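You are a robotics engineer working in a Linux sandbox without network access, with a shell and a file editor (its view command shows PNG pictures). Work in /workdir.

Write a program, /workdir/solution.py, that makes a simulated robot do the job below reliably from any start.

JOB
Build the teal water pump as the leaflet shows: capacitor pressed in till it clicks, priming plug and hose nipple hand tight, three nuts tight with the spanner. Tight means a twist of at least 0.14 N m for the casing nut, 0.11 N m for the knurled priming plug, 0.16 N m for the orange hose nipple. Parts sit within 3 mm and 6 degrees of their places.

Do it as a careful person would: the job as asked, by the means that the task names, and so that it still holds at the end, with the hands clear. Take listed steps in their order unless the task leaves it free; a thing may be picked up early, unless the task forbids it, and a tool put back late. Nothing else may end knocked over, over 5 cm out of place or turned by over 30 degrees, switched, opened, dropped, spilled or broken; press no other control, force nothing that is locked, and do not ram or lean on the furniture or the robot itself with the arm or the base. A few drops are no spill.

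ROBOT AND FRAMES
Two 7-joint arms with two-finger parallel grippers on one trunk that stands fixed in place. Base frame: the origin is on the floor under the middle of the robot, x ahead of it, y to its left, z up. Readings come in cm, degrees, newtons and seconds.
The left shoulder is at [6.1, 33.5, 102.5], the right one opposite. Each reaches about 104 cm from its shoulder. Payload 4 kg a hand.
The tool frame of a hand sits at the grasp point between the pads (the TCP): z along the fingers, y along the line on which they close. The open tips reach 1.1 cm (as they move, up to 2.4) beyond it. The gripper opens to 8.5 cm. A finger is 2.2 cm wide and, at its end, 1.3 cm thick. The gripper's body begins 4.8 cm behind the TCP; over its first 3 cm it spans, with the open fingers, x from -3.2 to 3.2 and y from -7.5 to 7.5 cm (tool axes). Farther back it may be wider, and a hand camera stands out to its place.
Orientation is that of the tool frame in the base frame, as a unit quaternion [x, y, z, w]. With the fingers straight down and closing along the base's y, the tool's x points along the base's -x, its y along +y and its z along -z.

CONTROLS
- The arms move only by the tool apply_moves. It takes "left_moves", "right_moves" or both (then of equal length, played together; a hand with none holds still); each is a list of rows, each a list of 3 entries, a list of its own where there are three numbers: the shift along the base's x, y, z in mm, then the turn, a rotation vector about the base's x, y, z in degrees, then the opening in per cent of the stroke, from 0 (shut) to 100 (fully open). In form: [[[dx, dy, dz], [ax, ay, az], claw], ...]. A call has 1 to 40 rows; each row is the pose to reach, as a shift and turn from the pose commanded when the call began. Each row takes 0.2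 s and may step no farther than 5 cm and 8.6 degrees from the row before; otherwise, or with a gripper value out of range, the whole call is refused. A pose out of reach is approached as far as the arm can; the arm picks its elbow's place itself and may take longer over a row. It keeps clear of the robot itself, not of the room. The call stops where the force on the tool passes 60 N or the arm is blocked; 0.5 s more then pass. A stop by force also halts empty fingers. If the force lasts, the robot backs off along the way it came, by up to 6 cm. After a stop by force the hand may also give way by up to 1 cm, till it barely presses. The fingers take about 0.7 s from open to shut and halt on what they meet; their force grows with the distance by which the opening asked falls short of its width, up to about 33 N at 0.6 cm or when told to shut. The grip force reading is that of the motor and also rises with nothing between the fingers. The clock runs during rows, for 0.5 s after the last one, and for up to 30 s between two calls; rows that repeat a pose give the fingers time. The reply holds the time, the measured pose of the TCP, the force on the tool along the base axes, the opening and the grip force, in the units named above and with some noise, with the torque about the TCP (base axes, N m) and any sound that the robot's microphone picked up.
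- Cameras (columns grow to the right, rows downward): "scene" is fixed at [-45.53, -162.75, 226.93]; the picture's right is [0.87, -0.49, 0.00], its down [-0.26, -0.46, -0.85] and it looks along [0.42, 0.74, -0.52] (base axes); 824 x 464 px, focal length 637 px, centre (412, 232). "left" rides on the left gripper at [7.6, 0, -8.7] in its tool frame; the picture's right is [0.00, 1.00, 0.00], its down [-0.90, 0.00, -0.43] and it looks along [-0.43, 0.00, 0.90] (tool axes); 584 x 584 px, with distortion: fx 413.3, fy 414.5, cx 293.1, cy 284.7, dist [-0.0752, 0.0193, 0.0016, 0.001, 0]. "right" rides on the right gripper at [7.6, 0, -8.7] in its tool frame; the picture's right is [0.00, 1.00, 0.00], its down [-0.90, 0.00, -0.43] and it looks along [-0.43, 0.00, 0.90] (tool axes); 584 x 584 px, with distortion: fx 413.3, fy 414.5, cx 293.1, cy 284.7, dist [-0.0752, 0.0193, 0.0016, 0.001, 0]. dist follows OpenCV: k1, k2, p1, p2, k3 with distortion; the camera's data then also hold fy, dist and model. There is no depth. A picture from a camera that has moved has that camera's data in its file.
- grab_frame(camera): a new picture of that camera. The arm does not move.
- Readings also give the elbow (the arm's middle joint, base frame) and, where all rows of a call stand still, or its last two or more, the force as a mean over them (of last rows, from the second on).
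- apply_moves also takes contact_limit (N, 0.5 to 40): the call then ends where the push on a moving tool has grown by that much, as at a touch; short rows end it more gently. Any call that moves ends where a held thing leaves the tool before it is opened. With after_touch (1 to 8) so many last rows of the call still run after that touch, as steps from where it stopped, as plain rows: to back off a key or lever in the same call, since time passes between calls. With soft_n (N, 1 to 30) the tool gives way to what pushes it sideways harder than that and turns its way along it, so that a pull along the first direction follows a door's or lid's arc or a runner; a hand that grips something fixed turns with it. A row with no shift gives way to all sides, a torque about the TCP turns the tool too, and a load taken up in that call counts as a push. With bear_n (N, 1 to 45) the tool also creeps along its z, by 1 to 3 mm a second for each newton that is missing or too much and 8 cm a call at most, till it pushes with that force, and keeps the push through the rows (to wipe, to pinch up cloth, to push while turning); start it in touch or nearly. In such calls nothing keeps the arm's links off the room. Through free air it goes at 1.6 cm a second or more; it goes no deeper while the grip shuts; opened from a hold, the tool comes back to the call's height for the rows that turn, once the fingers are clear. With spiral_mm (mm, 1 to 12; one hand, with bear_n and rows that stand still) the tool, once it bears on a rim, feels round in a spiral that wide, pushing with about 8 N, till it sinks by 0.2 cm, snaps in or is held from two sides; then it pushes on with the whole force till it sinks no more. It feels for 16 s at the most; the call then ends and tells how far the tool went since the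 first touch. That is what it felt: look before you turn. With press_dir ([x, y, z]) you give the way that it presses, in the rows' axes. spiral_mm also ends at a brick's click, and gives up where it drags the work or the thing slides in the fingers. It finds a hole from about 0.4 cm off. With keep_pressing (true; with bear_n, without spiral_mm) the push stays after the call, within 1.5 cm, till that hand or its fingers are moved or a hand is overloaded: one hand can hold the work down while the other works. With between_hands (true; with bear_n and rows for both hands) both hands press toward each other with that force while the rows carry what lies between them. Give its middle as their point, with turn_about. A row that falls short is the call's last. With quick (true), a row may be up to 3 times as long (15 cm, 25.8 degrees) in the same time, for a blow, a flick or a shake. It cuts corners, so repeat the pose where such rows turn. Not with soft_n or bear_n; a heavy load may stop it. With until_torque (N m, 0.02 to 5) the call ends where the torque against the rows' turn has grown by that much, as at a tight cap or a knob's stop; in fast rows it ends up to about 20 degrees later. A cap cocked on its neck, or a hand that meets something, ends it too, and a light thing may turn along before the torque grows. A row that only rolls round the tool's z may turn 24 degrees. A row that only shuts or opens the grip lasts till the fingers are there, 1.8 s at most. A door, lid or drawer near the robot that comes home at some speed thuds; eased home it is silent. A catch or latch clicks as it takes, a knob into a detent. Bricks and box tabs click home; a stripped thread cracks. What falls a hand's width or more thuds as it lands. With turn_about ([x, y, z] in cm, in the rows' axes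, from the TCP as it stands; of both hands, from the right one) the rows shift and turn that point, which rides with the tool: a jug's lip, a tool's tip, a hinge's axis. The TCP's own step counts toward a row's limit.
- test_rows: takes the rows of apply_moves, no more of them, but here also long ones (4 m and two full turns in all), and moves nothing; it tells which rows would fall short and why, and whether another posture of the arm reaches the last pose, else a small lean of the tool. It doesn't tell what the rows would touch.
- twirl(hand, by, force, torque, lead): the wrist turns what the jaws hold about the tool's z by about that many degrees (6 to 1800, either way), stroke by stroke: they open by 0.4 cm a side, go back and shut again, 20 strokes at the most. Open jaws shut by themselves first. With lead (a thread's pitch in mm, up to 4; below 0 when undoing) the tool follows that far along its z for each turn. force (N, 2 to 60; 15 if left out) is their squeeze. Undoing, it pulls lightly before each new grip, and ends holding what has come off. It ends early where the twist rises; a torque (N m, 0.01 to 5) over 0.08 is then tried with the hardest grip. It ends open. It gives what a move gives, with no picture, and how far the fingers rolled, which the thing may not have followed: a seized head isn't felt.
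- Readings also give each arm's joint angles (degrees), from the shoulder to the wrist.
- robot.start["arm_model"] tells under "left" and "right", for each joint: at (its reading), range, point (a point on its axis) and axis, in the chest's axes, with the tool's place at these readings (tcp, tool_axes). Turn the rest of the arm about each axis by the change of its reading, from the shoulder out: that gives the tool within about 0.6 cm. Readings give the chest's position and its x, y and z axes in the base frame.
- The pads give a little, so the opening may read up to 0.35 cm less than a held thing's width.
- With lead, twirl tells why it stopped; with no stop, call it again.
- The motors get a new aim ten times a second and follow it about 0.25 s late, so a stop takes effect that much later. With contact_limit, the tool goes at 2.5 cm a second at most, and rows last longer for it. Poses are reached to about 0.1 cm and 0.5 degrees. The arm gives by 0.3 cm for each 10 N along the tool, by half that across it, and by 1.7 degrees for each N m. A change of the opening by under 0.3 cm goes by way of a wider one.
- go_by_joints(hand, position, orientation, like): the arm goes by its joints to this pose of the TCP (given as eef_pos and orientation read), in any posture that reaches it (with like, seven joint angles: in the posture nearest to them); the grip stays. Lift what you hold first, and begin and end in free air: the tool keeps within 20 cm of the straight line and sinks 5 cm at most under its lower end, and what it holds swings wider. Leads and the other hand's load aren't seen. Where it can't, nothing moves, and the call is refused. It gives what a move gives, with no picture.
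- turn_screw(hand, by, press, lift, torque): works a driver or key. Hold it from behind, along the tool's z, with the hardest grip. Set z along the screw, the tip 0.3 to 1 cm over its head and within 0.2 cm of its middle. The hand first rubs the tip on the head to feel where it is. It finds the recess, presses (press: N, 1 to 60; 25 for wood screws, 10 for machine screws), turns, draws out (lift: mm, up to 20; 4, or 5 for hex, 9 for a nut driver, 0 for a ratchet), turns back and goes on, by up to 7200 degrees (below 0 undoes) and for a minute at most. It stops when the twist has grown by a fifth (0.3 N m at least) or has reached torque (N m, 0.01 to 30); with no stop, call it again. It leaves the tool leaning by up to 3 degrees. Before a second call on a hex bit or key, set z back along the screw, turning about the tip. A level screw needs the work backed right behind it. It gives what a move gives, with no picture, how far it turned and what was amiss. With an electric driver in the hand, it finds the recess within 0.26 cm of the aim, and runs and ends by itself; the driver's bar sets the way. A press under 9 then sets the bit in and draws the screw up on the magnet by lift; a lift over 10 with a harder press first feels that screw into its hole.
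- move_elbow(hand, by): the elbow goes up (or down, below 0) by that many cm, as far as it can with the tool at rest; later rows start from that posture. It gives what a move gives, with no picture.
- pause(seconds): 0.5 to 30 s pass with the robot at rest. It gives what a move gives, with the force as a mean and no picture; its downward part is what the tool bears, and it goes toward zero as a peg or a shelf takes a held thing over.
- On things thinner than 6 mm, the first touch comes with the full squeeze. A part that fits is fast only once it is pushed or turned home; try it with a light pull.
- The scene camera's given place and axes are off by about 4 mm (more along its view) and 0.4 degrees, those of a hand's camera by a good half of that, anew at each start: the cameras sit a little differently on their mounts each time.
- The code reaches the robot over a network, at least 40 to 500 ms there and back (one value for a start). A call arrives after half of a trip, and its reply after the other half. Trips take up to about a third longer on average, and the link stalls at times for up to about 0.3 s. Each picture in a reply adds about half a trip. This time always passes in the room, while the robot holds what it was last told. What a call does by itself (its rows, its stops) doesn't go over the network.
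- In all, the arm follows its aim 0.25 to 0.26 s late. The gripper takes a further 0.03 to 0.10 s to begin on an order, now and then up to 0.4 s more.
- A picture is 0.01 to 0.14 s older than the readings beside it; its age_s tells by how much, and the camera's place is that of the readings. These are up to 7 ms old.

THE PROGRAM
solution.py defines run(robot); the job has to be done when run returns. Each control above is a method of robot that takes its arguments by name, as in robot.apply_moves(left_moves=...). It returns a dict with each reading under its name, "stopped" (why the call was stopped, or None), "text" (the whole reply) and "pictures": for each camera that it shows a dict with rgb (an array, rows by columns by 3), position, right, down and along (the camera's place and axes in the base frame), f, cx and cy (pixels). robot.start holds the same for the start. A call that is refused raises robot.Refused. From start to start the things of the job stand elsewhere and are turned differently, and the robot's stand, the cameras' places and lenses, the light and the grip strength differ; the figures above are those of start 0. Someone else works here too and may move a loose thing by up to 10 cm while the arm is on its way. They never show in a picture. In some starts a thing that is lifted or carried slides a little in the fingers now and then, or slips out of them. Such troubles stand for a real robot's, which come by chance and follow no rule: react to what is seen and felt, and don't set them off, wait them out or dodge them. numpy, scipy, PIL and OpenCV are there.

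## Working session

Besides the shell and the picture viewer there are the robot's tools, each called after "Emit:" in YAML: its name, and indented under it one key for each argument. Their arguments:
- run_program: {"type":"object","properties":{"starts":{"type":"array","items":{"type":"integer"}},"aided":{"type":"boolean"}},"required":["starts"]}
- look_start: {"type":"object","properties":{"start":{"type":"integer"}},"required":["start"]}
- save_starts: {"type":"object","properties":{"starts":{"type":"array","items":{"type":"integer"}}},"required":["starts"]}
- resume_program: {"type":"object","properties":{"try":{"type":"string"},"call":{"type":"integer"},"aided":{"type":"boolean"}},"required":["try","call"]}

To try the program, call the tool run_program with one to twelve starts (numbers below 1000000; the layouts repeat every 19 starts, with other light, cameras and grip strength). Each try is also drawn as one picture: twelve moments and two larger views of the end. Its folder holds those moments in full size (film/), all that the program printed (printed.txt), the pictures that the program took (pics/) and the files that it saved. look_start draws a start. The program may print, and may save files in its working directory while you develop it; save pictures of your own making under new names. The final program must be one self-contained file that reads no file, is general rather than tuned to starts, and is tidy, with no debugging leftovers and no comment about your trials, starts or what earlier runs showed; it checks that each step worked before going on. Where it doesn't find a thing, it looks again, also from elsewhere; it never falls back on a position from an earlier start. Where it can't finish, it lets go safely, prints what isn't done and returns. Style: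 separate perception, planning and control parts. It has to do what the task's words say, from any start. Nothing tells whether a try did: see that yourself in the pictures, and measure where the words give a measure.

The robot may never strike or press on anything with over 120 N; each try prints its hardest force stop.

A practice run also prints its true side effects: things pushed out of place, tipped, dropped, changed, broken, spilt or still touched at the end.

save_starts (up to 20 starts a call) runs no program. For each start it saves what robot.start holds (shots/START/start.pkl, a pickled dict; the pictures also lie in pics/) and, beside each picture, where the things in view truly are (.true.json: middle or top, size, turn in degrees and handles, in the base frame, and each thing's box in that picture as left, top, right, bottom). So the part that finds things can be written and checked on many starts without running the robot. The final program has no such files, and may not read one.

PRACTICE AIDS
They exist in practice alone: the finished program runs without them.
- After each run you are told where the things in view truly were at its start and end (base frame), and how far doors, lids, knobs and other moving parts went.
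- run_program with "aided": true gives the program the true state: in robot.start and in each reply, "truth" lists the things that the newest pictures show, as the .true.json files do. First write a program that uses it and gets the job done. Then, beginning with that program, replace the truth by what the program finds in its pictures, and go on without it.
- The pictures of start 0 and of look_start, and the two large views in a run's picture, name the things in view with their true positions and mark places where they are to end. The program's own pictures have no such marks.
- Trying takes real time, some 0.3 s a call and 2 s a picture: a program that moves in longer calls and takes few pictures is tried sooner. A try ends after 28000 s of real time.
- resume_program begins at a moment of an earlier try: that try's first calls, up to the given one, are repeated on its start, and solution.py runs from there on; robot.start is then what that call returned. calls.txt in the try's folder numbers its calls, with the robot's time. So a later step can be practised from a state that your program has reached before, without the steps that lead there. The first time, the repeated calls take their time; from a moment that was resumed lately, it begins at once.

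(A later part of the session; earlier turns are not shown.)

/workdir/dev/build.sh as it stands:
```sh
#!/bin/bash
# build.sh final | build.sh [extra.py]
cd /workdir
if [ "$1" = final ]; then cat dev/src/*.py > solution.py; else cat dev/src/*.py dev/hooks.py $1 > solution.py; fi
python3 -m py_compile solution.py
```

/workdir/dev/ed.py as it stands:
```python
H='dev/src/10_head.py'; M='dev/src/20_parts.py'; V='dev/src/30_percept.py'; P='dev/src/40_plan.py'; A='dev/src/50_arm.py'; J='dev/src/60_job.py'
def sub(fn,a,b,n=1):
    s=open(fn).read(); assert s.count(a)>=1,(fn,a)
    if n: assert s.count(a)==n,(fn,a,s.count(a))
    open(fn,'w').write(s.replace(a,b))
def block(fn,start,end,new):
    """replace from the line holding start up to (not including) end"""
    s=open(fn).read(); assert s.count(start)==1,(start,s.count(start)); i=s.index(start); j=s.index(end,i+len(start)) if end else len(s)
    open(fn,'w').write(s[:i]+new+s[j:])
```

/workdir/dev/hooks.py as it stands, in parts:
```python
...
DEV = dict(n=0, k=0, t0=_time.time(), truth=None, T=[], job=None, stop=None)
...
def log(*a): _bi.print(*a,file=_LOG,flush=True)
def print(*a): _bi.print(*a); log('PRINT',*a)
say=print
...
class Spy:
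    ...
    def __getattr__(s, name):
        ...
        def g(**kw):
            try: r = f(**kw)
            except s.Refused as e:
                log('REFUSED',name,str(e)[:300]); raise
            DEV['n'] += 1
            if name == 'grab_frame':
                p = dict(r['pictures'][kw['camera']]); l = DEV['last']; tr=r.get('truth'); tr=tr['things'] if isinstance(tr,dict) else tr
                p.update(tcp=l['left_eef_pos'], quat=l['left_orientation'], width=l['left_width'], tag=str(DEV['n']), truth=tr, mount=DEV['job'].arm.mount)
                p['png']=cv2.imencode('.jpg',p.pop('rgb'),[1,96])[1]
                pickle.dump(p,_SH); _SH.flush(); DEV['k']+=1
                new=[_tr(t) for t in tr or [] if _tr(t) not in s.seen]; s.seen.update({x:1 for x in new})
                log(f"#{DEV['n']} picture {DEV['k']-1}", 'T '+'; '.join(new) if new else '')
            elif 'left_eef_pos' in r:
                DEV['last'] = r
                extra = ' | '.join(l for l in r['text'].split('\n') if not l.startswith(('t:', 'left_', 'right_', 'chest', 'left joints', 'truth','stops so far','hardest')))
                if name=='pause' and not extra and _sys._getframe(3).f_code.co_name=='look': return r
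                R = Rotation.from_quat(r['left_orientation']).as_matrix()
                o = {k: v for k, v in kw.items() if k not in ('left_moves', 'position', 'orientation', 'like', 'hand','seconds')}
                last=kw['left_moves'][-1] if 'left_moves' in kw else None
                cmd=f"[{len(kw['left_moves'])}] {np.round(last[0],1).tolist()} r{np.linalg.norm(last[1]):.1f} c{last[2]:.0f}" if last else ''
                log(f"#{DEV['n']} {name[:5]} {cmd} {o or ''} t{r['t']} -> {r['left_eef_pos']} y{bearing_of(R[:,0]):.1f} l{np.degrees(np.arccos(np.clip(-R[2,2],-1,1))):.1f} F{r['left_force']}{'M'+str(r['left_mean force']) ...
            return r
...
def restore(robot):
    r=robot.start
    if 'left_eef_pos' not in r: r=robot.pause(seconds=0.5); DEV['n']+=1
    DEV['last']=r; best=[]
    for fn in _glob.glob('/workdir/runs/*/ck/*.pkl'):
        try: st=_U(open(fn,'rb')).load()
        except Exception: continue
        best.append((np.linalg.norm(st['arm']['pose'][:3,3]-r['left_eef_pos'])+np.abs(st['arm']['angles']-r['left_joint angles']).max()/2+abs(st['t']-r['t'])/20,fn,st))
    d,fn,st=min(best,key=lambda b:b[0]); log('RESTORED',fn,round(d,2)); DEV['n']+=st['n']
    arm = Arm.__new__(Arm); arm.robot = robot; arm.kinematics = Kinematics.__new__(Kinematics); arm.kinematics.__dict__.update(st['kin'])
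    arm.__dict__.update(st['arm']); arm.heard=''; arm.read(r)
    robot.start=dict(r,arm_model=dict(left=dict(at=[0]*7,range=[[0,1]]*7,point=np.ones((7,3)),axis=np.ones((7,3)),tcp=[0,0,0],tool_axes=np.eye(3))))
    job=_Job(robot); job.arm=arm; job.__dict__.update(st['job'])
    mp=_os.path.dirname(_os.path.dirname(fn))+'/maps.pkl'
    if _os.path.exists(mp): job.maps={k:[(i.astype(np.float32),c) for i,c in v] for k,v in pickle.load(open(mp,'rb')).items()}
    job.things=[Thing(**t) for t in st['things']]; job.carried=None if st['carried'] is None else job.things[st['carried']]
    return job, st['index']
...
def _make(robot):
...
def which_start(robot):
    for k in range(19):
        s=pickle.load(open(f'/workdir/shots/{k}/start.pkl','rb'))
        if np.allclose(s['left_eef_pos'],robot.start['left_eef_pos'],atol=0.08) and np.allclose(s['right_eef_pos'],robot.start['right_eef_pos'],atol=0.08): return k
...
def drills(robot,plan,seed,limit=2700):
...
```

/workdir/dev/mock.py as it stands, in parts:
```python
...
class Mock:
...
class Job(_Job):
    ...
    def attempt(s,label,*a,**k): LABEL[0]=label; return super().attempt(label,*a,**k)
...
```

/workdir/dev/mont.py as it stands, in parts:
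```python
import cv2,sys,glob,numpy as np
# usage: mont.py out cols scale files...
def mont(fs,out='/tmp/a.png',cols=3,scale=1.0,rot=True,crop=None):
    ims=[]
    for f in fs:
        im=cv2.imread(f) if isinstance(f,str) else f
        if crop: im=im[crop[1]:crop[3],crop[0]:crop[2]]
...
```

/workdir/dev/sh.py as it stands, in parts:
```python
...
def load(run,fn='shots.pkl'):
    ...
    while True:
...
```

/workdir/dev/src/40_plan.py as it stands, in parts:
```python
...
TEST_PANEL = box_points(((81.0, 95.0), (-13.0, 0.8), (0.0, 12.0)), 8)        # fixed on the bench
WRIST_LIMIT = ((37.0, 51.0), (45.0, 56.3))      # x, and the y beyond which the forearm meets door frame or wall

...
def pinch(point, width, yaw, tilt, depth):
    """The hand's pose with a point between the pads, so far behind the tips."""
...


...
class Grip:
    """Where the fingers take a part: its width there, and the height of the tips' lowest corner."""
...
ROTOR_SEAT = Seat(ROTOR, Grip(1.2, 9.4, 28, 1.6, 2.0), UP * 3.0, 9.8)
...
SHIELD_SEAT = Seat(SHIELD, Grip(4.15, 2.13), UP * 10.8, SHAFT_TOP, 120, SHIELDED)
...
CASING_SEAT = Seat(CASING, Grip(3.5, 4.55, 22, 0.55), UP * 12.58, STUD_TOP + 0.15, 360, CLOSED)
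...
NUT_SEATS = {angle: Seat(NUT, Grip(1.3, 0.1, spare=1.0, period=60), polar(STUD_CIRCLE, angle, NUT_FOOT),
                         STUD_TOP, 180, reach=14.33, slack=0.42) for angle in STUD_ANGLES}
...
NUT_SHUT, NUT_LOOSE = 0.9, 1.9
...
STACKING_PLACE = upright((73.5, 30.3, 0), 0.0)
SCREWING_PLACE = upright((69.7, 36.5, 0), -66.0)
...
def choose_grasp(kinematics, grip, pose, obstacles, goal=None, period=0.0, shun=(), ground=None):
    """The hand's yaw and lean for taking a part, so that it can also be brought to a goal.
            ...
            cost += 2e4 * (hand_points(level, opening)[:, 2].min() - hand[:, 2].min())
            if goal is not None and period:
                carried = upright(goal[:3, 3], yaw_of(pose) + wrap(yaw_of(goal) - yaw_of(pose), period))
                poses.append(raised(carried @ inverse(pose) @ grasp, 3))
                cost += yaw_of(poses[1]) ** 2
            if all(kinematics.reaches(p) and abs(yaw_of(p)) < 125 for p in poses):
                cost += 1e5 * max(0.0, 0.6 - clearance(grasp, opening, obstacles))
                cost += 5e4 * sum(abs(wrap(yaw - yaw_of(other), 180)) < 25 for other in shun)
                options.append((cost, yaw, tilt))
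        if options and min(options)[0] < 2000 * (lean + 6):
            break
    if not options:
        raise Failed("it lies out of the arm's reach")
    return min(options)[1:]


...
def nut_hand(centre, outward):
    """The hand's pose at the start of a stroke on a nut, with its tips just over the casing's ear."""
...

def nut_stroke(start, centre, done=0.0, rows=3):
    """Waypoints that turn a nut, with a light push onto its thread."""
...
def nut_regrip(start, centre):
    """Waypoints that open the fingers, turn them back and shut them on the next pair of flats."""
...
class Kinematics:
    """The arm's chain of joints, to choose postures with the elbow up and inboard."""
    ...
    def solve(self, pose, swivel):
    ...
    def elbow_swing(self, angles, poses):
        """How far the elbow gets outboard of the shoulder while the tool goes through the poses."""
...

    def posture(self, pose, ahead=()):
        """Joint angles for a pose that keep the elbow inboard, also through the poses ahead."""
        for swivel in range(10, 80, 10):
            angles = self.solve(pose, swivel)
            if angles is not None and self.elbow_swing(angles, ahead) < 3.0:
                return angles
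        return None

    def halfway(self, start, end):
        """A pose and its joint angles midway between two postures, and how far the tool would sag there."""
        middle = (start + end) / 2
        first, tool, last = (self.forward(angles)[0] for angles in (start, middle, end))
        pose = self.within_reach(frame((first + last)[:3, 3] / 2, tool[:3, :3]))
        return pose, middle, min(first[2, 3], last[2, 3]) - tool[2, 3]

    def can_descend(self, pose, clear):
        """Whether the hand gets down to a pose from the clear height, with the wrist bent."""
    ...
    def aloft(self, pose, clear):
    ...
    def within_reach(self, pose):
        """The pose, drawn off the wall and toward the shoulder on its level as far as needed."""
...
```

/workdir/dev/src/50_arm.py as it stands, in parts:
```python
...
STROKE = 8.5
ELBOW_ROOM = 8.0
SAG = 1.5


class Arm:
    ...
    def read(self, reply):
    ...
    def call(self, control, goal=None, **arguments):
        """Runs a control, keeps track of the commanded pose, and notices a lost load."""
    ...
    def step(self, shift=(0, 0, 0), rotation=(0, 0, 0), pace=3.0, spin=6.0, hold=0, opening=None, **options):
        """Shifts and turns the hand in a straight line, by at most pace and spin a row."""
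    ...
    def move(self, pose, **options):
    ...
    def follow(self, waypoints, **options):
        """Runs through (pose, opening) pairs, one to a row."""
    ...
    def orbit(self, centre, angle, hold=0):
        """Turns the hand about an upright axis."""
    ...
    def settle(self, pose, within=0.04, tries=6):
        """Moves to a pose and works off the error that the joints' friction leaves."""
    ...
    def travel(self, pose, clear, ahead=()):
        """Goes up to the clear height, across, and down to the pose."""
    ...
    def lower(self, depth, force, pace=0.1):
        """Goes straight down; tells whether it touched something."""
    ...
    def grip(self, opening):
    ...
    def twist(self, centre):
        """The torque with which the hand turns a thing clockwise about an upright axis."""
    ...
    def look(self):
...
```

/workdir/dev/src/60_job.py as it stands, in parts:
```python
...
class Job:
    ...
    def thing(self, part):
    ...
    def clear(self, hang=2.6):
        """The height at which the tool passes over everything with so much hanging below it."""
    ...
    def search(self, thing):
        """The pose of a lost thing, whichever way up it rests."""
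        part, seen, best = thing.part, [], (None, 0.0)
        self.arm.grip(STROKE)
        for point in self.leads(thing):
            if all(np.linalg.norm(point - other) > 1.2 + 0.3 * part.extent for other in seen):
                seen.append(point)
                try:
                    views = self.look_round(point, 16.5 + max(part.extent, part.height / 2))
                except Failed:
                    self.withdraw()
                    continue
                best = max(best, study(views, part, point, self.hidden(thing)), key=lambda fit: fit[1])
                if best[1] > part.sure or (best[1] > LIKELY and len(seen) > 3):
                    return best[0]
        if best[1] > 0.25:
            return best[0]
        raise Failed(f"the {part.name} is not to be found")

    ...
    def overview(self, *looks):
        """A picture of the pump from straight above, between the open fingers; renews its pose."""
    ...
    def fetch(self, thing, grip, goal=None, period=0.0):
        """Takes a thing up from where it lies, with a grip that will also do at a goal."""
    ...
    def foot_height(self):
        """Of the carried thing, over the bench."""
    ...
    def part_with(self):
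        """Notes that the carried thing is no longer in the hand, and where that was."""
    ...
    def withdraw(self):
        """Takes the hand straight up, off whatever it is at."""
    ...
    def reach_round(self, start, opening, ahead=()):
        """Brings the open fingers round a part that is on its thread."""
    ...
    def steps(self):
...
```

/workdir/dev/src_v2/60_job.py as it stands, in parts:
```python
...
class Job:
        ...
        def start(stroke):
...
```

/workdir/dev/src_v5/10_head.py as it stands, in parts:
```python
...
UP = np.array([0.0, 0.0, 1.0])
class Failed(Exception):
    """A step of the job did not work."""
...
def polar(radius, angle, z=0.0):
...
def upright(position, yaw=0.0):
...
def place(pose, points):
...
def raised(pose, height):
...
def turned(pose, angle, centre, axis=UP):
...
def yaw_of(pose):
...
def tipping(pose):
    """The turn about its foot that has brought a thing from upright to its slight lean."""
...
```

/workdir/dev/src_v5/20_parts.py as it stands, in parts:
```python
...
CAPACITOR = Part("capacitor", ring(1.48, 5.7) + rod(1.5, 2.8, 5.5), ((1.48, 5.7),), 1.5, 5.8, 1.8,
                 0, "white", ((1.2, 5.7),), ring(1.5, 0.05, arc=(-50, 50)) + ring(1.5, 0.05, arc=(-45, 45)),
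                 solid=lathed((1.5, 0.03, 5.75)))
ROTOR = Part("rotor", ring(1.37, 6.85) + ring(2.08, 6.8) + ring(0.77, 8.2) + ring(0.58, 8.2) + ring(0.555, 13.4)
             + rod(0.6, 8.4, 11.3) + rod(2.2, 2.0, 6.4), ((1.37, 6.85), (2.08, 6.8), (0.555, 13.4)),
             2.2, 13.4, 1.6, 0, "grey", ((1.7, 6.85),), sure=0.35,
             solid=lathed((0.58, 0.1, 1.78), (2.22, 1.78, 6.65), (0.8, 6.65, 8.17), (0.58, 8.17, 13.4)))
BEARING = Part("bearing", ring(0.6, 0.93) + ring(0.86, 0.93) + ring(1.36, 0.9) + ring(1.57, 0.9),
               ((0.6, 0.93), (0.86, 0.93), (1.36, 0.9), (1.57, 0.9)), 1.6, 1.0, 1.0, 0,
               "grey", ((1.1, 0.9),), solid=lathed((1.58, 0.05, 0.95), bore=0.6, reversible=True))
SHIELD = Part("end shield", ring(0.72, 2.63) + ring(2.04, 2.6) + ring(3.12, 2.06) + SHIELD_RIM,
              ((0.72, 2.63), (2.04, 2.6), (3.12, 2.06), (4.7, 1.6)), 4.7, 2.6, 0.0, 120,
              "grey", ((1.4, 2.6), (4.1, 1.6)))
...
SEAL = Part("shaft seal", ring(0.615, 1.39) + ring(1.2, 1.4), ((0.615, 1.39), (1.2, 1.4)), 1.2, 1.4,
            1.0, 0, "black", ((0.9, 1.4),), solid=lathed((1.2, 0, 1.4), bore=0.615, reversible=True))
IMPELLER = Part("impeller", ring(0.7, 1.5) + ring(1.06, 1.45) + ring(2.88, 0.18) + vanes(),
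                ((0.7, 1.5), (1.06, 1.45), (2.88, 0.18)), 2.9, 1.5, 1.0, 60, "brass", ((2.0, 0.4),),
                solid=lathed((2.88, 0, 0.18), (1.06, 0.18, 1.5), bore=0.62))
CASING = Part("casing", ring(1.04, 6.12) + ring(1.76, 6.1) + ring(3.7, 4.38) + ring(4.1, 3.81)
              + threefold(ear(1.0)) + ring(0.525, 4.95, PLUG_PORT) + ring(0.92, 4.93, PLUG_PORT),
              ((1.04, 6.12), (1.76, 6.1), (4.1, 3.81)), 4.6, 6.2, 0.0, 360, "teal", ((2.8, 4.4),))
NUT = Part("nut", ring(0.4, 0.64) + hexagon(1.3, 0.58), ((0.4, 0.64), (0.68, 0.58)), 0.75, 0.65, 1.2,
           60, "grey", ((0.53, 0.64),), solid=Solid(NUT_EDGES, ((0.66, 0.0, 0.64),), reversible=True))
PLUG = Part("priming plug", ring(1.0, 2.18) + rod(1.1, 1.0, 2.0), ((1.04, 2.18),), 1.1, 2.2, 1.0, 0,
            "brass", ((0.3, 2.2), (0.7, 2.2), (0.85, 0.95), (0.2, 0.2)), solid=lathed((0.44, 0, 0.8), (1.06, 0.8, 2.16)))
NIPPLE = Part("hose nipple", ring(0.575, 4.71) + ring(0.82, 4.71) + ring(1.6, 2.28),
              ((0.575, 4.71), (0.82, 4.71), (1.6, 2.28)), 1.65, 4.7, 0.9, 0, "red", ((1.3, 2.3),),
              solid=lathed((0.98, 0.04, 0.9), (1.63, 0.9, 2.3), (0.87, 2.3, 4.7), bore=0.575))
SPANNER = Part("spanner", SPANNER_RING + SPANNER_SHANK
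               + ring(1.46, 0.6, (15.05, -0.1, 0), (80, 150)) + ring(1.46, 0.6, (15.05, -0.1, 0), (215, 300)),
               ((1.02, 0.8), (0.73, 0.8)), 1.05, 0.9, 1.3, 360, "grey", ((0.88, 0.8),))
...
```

```bash
cd /workdir; python3 - <<'E'
exec(open('dev/ed.py').read())
block(P,'    def posture(self, pose, ahead=()):','    def halfway(','''    def posture(self, pose, ahead=()):
        """Joint angles for a pose that keep the elbow inboard, also through the poses ahead."""
        best, least = None, ELBOW_ROOM - 1.5
        for swivel in range(10, 80, 10):
            angles = self.solve(pose, swivel)
            swing = np.inf if angles is None else self.elbow_swing(angles, ahead)
            if swing < 3.0:
                return angles
            if swing < least:
                best, least = angles, swing
        return best

''')
sub(A,'ELBOW_ROOM = 8.0\nSAG = 1.5\n','SAG = 1.5                   # how far the tool may sink on its way through free air\n')
sub(P,'WRIST_LIMIT = ','ELBOW_ROOM = 8.0            # how far outboard of the shoulder the elbow may go\nWRIST_LIMIT = ')
sub(P,'''                options.append((cost, yaw, tilt))
        if options and min(options)[0] < 2000 * (lean + 6):
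            break
    if not options:
        raise Failed("it lies out of the arm's reach")
    return min(options)[1:]
''','''                options.append((cost, yaw, tilt))
        for cost, yaw, tilt in sorted(options)[:6]:
            grasp = tipping(pose) @ grip.pose(foot, yaw, tilt)
            if (cost < 2000 * (lean + 6) or lean == 20) and kinematics.can_descend(grasp, foot[2] + 22):
                return yaw, tilt
    raise Failed("it lies out of the arm's reach")
''')
E
cat > /tmp/g.py <<'E'
exec(open('/workdir/dev/pt.py').read())
st=pickle.load(open('shots/2/start.pkl','rb')); kin=Kinematics(st['arm_model']['left'],np.array(st['chest position']))
for seat in (SHIELD_SEAT,ROTOR_SEAT,NUT_SEATS[0.0],CASING_SEAT)[int(sys.argv[1])::2]:
  print(seat.part.name)
  for x in (50,58,66,72,76,80,84,88):
    s=f"{x}: "
    for y in (57,52,46,38,25,10,0):
        pose=upright((x,y,74+seat.part.rest),5)
        try:
            yaw,tilt=choose_grasp(kin,seat.grip,pose,np.zeros((1,3)),STACKING_PLACE@upright(seat.foot+[0,0,74]) if seat.part not in(NUT,CASING) else SCREWING_PLACE@upright(seat.foot+[0,0,74]) if seat.part is CASING else None,seat.period if seat.part is not NUT else 0)
            g=seat.grip.pose(pose[:3,3],yaw,tilt); p=kin.within_reach(raised(g,5)); a=kin.posture(kin.aloft(p,97),[p,g])
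            s+=f"{yaw:4.0f}/{tilt:2.0f}{'!' if a is None else ' '} "
        except Failed: s+='   --    '
    print(s,flush=True)
E
python3 /tmp/g.py 0 > /tmp/g0.txt & python3 /tmp/g.py 1; wait; cat /tmp/g0.txt
```

```text
rotor
50:   45/28    30/28    15/28     5/28     0/28     0/28     0/28  
58:   25/28    20/28    15/28     5/28     0/28     0/28     0/28  
66:   20/28    15/28    10/28     5/28     0/28     0/28     0/28  
72:   20/28    15/28    10/28     5/28     0/28     0/28     0/28  
76:   20/28    15/28    10/28     5/28     0/28     0/28     0/28  
80:   20/28    15/28    10/28     5/28     0/28     0/28     0/28  
84:   15/28    15/28    10/28     5/28     0/28     0/28   -15/28  
88:   15/28    15/28    10/28     5/28     0/28   -15/28   -20/34  
casing
50:   50/22    45/22    45/22    40/22    30/22    20/22    15/22  
58:   50/22    45/22    40/22    40/22    30/22    25/22    20/22  
66:   45/22    45/22    40/22    40/22    30/22    25/22    20/22  
72:   45/22    45/22    40/22    35/22    30/22    25/22    20/22  
76:   45/22    45/22    40/22    35/22    30/22    25/22    25/22  
80:   45/22    45/22    40/22    35/22    30/22    25/22    10/22  
84:   45/22    40/22    40/22    35/22    30/22    15/22     0/28  
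88:   40/28    40/28    25/22    30/22    15/22     5/28    -5/34  
end shield
50:   60/ 6     0/ 0     0/ 0     0/ 0     0/ 0     0/ 0     0/ 0  
58:   15/ 6     0/ 0     0/ 0     0/ 0     0/ 0     0/ 0     0/ 0  
66:   15/ 6     0/ 0     0/ 0     0/ 0     0/ 0     0/ 0     0/ 0  
72:   15/ 6     0/ 0     0/ 0     0/ 0     0/ 0     0/ 0   -10/ 6  
76:   20/ 6!   10/ 6     0/ 0     0/ 0     0/ 0    -5/ 6   -10/12  
80:   15/12    10/12     5/12     5/ 6     0/ 6    -5/12   -10/20  
84:   10/20    10/20     5/20     5/12     0/20    -5/20     --    
88:    --       --       5/20     5/20     0/20     --       --    
nut
50:   65/ 6     5/ 0     5/ 0     5/ 0     5/ 0     5/ 0     5/ 0  
58:   65/ 6     5/ 0     5/ 0     5/ 0     5/ 0     5/ 0     5/ 0  
66:   65/ 6     5/ 0     5/ 0     5/ 0     5/ 0     5/ 0     5/ 0  
72:   65/ 6     5/ 0     5/ 0     5/ 0     5/ 0     5/ 0     5/ 6  
76:   65/ 6     5/ 6     5/ 0     5/ 0     5/ 0     5/ 6     5/20  
80:    5/20     5/12     5/ 6     5/ 6     5/ 6     5/12     5/20  
84:    --       5/20     5/20     5/12     5/20     5/20     --    
88:    --       --       5/20     5/20     5/20     --       --    
```

```bash
cd /workdir; python3 - <<'E'
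exec(open('dev/ed.py').read())
sub(J,'''                seen.append(point)
                try:''','''                try:''')
sub(J,'''                    continue
                best = max(''','''                    continue
                seen.append(point)
                best = max(''')
E
cp dev/e.py dev/e030.py
cat > dev/e.py <<'E'
T=(62,8); FL=(70,8,-28)
def bear(arm,force,rows=None):
    still=[[0,0,0],[0,0,0],100*arm.opening/STROKE]
    arm.call('apply_moves',left_moves=rows or [still]*12,bear_n=force,press_dir=[0,0,-1])
def wig_rows(arm,r=1.2,a=1.5):
    return [[[float(v) for v in polar(r*np.sin(k*np.pi/36),40*k)],[0,0,float(a*np.sin(k*np.pi/6))],100*arm.opening/STROKE] for k in range(1,37)]
def pull_test(job,tag):
    arm=job.arm; out=[]; z0=arm.pose[2,3]
    for k in range(12):
        arm.step(UP*0.1,hold=3); out.append((round(arm.pose[2,3]-z0,2),round(float(arm.force[2]),1)))
        if arm.force[2]<-12 or (len(out)>3 and out[-4][1]<-6): break
    say('PULL',tag,'FAST' if arm.force[2]<-12 else 'free',[f for _,f in out[-4:]]); fast=arm.force[2]<-12
    arm.lower(1.2,12 if fast else 9,0.08); return fast
def probe(job,centre,start,tag):
    arm=job.arm; job.reach_round(start,NUT_LOOSE,[turned(start,-60,centre)]); arm.move(start); arm.grip(NUT_SHUT); out=[]; done=0
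    for stroke in range(14):
        for k in range(10):
            arm.orbit(centre,-6,hold=2); out.append(arm.twist(centre)); done=6*(k+1)
            if len(out)>1 and out[-1]+out[-2]>0.15 and out[-1]>0.06: break
        else:
            arm.follow(nut_regrip(start,centre),quick=True); job.strokes+=1; done=0; continue
        break
    arm.look(); tr=[t for t in DEV['lasttruth'] or [] if 'nut' in t['name'] and t['centre'][2]>85]
    say('PROBE',tag,'total',60*job.strokes+done,[int(100*t) for t in out[-7:]],[(t['centre'][2],t['yaw']) for t in tr],'pump',round(yaw_of(job.pump)))
    total=60*job.strokes+done
    arm.orbit(centre,done)
    for _ in range(2):
        arm.grip(NUT_LOOSE); arm.orbit(centre,-60); arm.grip(NUT_SHUT); arm.orbit(centre,60); job.strokes-=1
    arm.grip(NUT_LOOSE); job.withdraw(); return total
def nut_down(job,angle=0.0,n=32):
    arm=job.arm; thing=job.thing(NUT)
    def put():
        if not job.carried: job.fetch(thing,NUT_SEATS[angle].grip)
        job.set_on(NUT_SEATS[angle],angle+yaw_of(arm.pose@thing.held)-yaw_of(arm.pose))
    job.attempt('nut',put,tries=4)
    centre=np.r_[(arm.pose@thing.held)[:2,3],job.bench]; job.strokes=0; job.part_with(); job.things.remove(thing)
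    start=nut_hand(centre,yaw_of(job.pump)+angle)
    job.reach_round(start,NUT_LOOSE,[turned(start,-60,centre)]); arm.move(start); arm.grip(NUT_SHUT)
    while job.strokes<n:
        if arm.pose[2,3]>start[2,3]+0.14: arm.grip(NUT_LOOSE); arm.settle(raised(start,-0.03),0.05,2); arm.grip(NUT_SHUT)
        arm.follow((nut_stroke(start,centre)+nut_regrip(start,centre))*2,quick=True); job.strokes+=2
    return centre,start
def treat(job,kind):
    arm=job.arm; job.overview()
    if kind[0]=='p':
        top=pinch(place(job.pump,[0,0,18.7]),1.2,0,0,0); arm.grip(1.2); arm.travel(raised(top,2),job.clear(),[top]); arm.lower(3,4); bear(arm,int(kind[1:]))
    else:
        g=Grip(3.5,4.8,0,0.55).pose(place(job.pump,[0,0,12.58]),0); arm.grip(5.1); arm.travel(raised(g,3),job.clear(),[g]); arm.move(g,pace=0.3,contact_limit=6); arm.settle(g,0.05,3); arm.grip(0)
        if kind=='w': bear(arm,6); bear(arm,6,wig_rows(arm))
        if kind=='l': pull_test(job,'nut on')
        arm.grip(5.1)
    arm.step(UP*4)
def experiment(robot,kind,treats,limit):
    job=_make(robot); arm=job.arm; steps=job.steps()
    if kind=='bare':
        job.attempt(*steps[0]); job.attempt('tow',job.tow,STACKING_PLACE); job.attempt('tow',job.tow,SCREWING_PLACE); job.height=15
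        centre,start=nut_down(job,0.0,30); probe(job,centre,start,'bare'); return job
    for s in steps[:8]: job.attempt(*s)
    if kind!='B':
        so=job.set_on
        def set_on(seat,key=0.0):
            so(seat,key); del job.set_on; log('FOOT',job.foot_height())
            if kind=='A':
                for tag in ('none',15,30,'w'):
                    if tag=='w': bear(arm,8); bear(arm,8,wig_rows(arm))
                    elif tag!='none': bear(arm,tag)
                    if pull_test(job,tag): break
            if kind in 'AP': bear(arm,30)
            if kind=='W': bear(arm,6); bear(arm,6,wig_rows(arm))
        def stack():
            job.set_on=set_on; job.stack(CASING_SEAT,SCREWING_PLACE)
        job.attempt('casing',stack,tries=4); job.__dict__.pop('set_on',None)
    else: job.attempt(*steps[8])
    centre,start=nut_down(job,0.0,34); first=probe(job,centre,start,kind)
    for t in treats:
        if _time.time()-DEV['t0']>limit: break
        treat(job,t); total=probe(job,centre,start,t)
        if total<first-25: break
    return job
PLANS={
 2:[(ROTOR,'rise'),(PLUG,FL),(CAPACITOR,'transit'),(NIPPLE,'transit'),(CASING,'rise'),(SEAL,'transit')],
 9:[(ROTOR,'rise'),(NUT,'transit'),(PLUG,'transit'),(CASING,'transit'),(IMPELLER,'transit'),(BEARING,'transit')],
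 5:[(PLUG,'transit'),(CAPACITOR,'transit'),(NIPPLE,'transit'),(SHIELD,'transit'),(NUT,'transit'),(SPANNER,'transit')],
}
EXP={1:('A',['p40','w']),3:('A',['w','p40']),4:('B',['p15','p40','w','l']),6:('B',['w','p15','p40','l']),7:('B',['p40','l','w']),
     8:('P',['w','l']),11:('W',['p40','l']),12:('P',['l','w']),13:('bare',[])}
def body(robot):
    k=which_start(robot); log('START',k)
    if k in PLANS: drills(robot,PLANS[k],k,2000)
    else: experiment(robot,*EXP[k],2400)
DEV['body']=body
E
python3 - <<'E'
exec(open('/workdir/dev/ed.py').read())
sub('/workdir/dev/hooks.py',"                p.update(tcp=","                DEV['lasttruth']=tr; p.update(tcp=")
E
(python3 dev/mock.py 1 5 > /tmp/m1.txt 2>&1 &); python3 dev/mock.py 2 9; sleep 5; cat /tmp/m1.txt
```

```text
start 2 15: running down nut 3: it was not where it had been
The pump is built.
   calls 626 rows 3476 elbow 38.3 wrist (np.float64(55.3), 'fitting the casing') stretch (72.3, 'fitting the casing') [24.0, 24.0, 24.0, 3.0, 3.0] cpu 28
start 9 15: The pump is built.
   calls 614 rows 3412 elbow 38.2 wrist (np.float64(55.3), 'fitting the casing') stretch (72.2, 'running down nut 3') [24.0, 24.0, 24.0, 3.0, 3.0] cpu 28
start 1 15: The pump is built.
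   calls 620 rows 3430 elbow 38.3 wrist (np.float64(55.3), 'fitting the casing') stretch (72.3, 'fitting the casing') [24.0, 24.0, 24.0, 3.0, 3.0] cpu 27
start 5 15: The pump is built.
   calls 632 rows 3489 elbow 38.2 wrist (np.float64(55.3), 'fitting the casing') stretch (72.2, 'running down nut 3') [24.0, 24.0, 24.0, 3.0, 3.0] cpu 31
```

```bash
cd /workdir; cat > /tmp/me.py <<'E'
import sys; sys.argv=['x']
exec(open('/workdir/dev/mock.py').read())
import time as _time
DEV=dict(t0=_time.time(),lasttruth=[]); say=print; log=lambda *a:None
def _make(r):
    j=Job(r); st=list(j.steps()); j.steps=lambda:st; return j
exec(open('/workdir/dev/e.py').read())
for k,e in ((1,('A',['p40','w','l'])),(2,('bare',[]))):
    m=Mock(k); experiment(m,*e,9999); print(m.n)
E
python3 /tmp/me.py 2>&1 | tail -20; dev/build.sh dev/e.py
```

```text
PULL none free [0.0, 0.0, 0.0, 0.0]
PULL 15 free [0.0, 0.0, 0.0, 0.0]
PULL 30 free [0.0, 0.0, 0.0, 0.0]
PULL w free [0.0, 0.0, 0.0, 0.0]
PROBE A total 2880 [0, 0, 0, 0, 0, 0, 0] [] pump -66
PROBE p40 total 3600 [0, 0, 0, 0, 0, 0, 0] [] pump -66
PROBE w total 4320 [0, 0, 0, 0, 0, 0, 0] [] pump -66
PULL nut on free [0.0, 0.0, 0.0, 0.0]
PROBE l total 5040 [0, 0, 0, 0, 0, 0, 0] [] pump -66
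1087
PROBE bare total 2640 [0, 0, 0, 0, 0, 0, 0] [] pump -66
259
```

```bash
cd /workdir; for r in 19 23 25 35; do grep -m1 START runs/030_start$r/log.txt; done
```

```text
START None
START None
START None
START None
```

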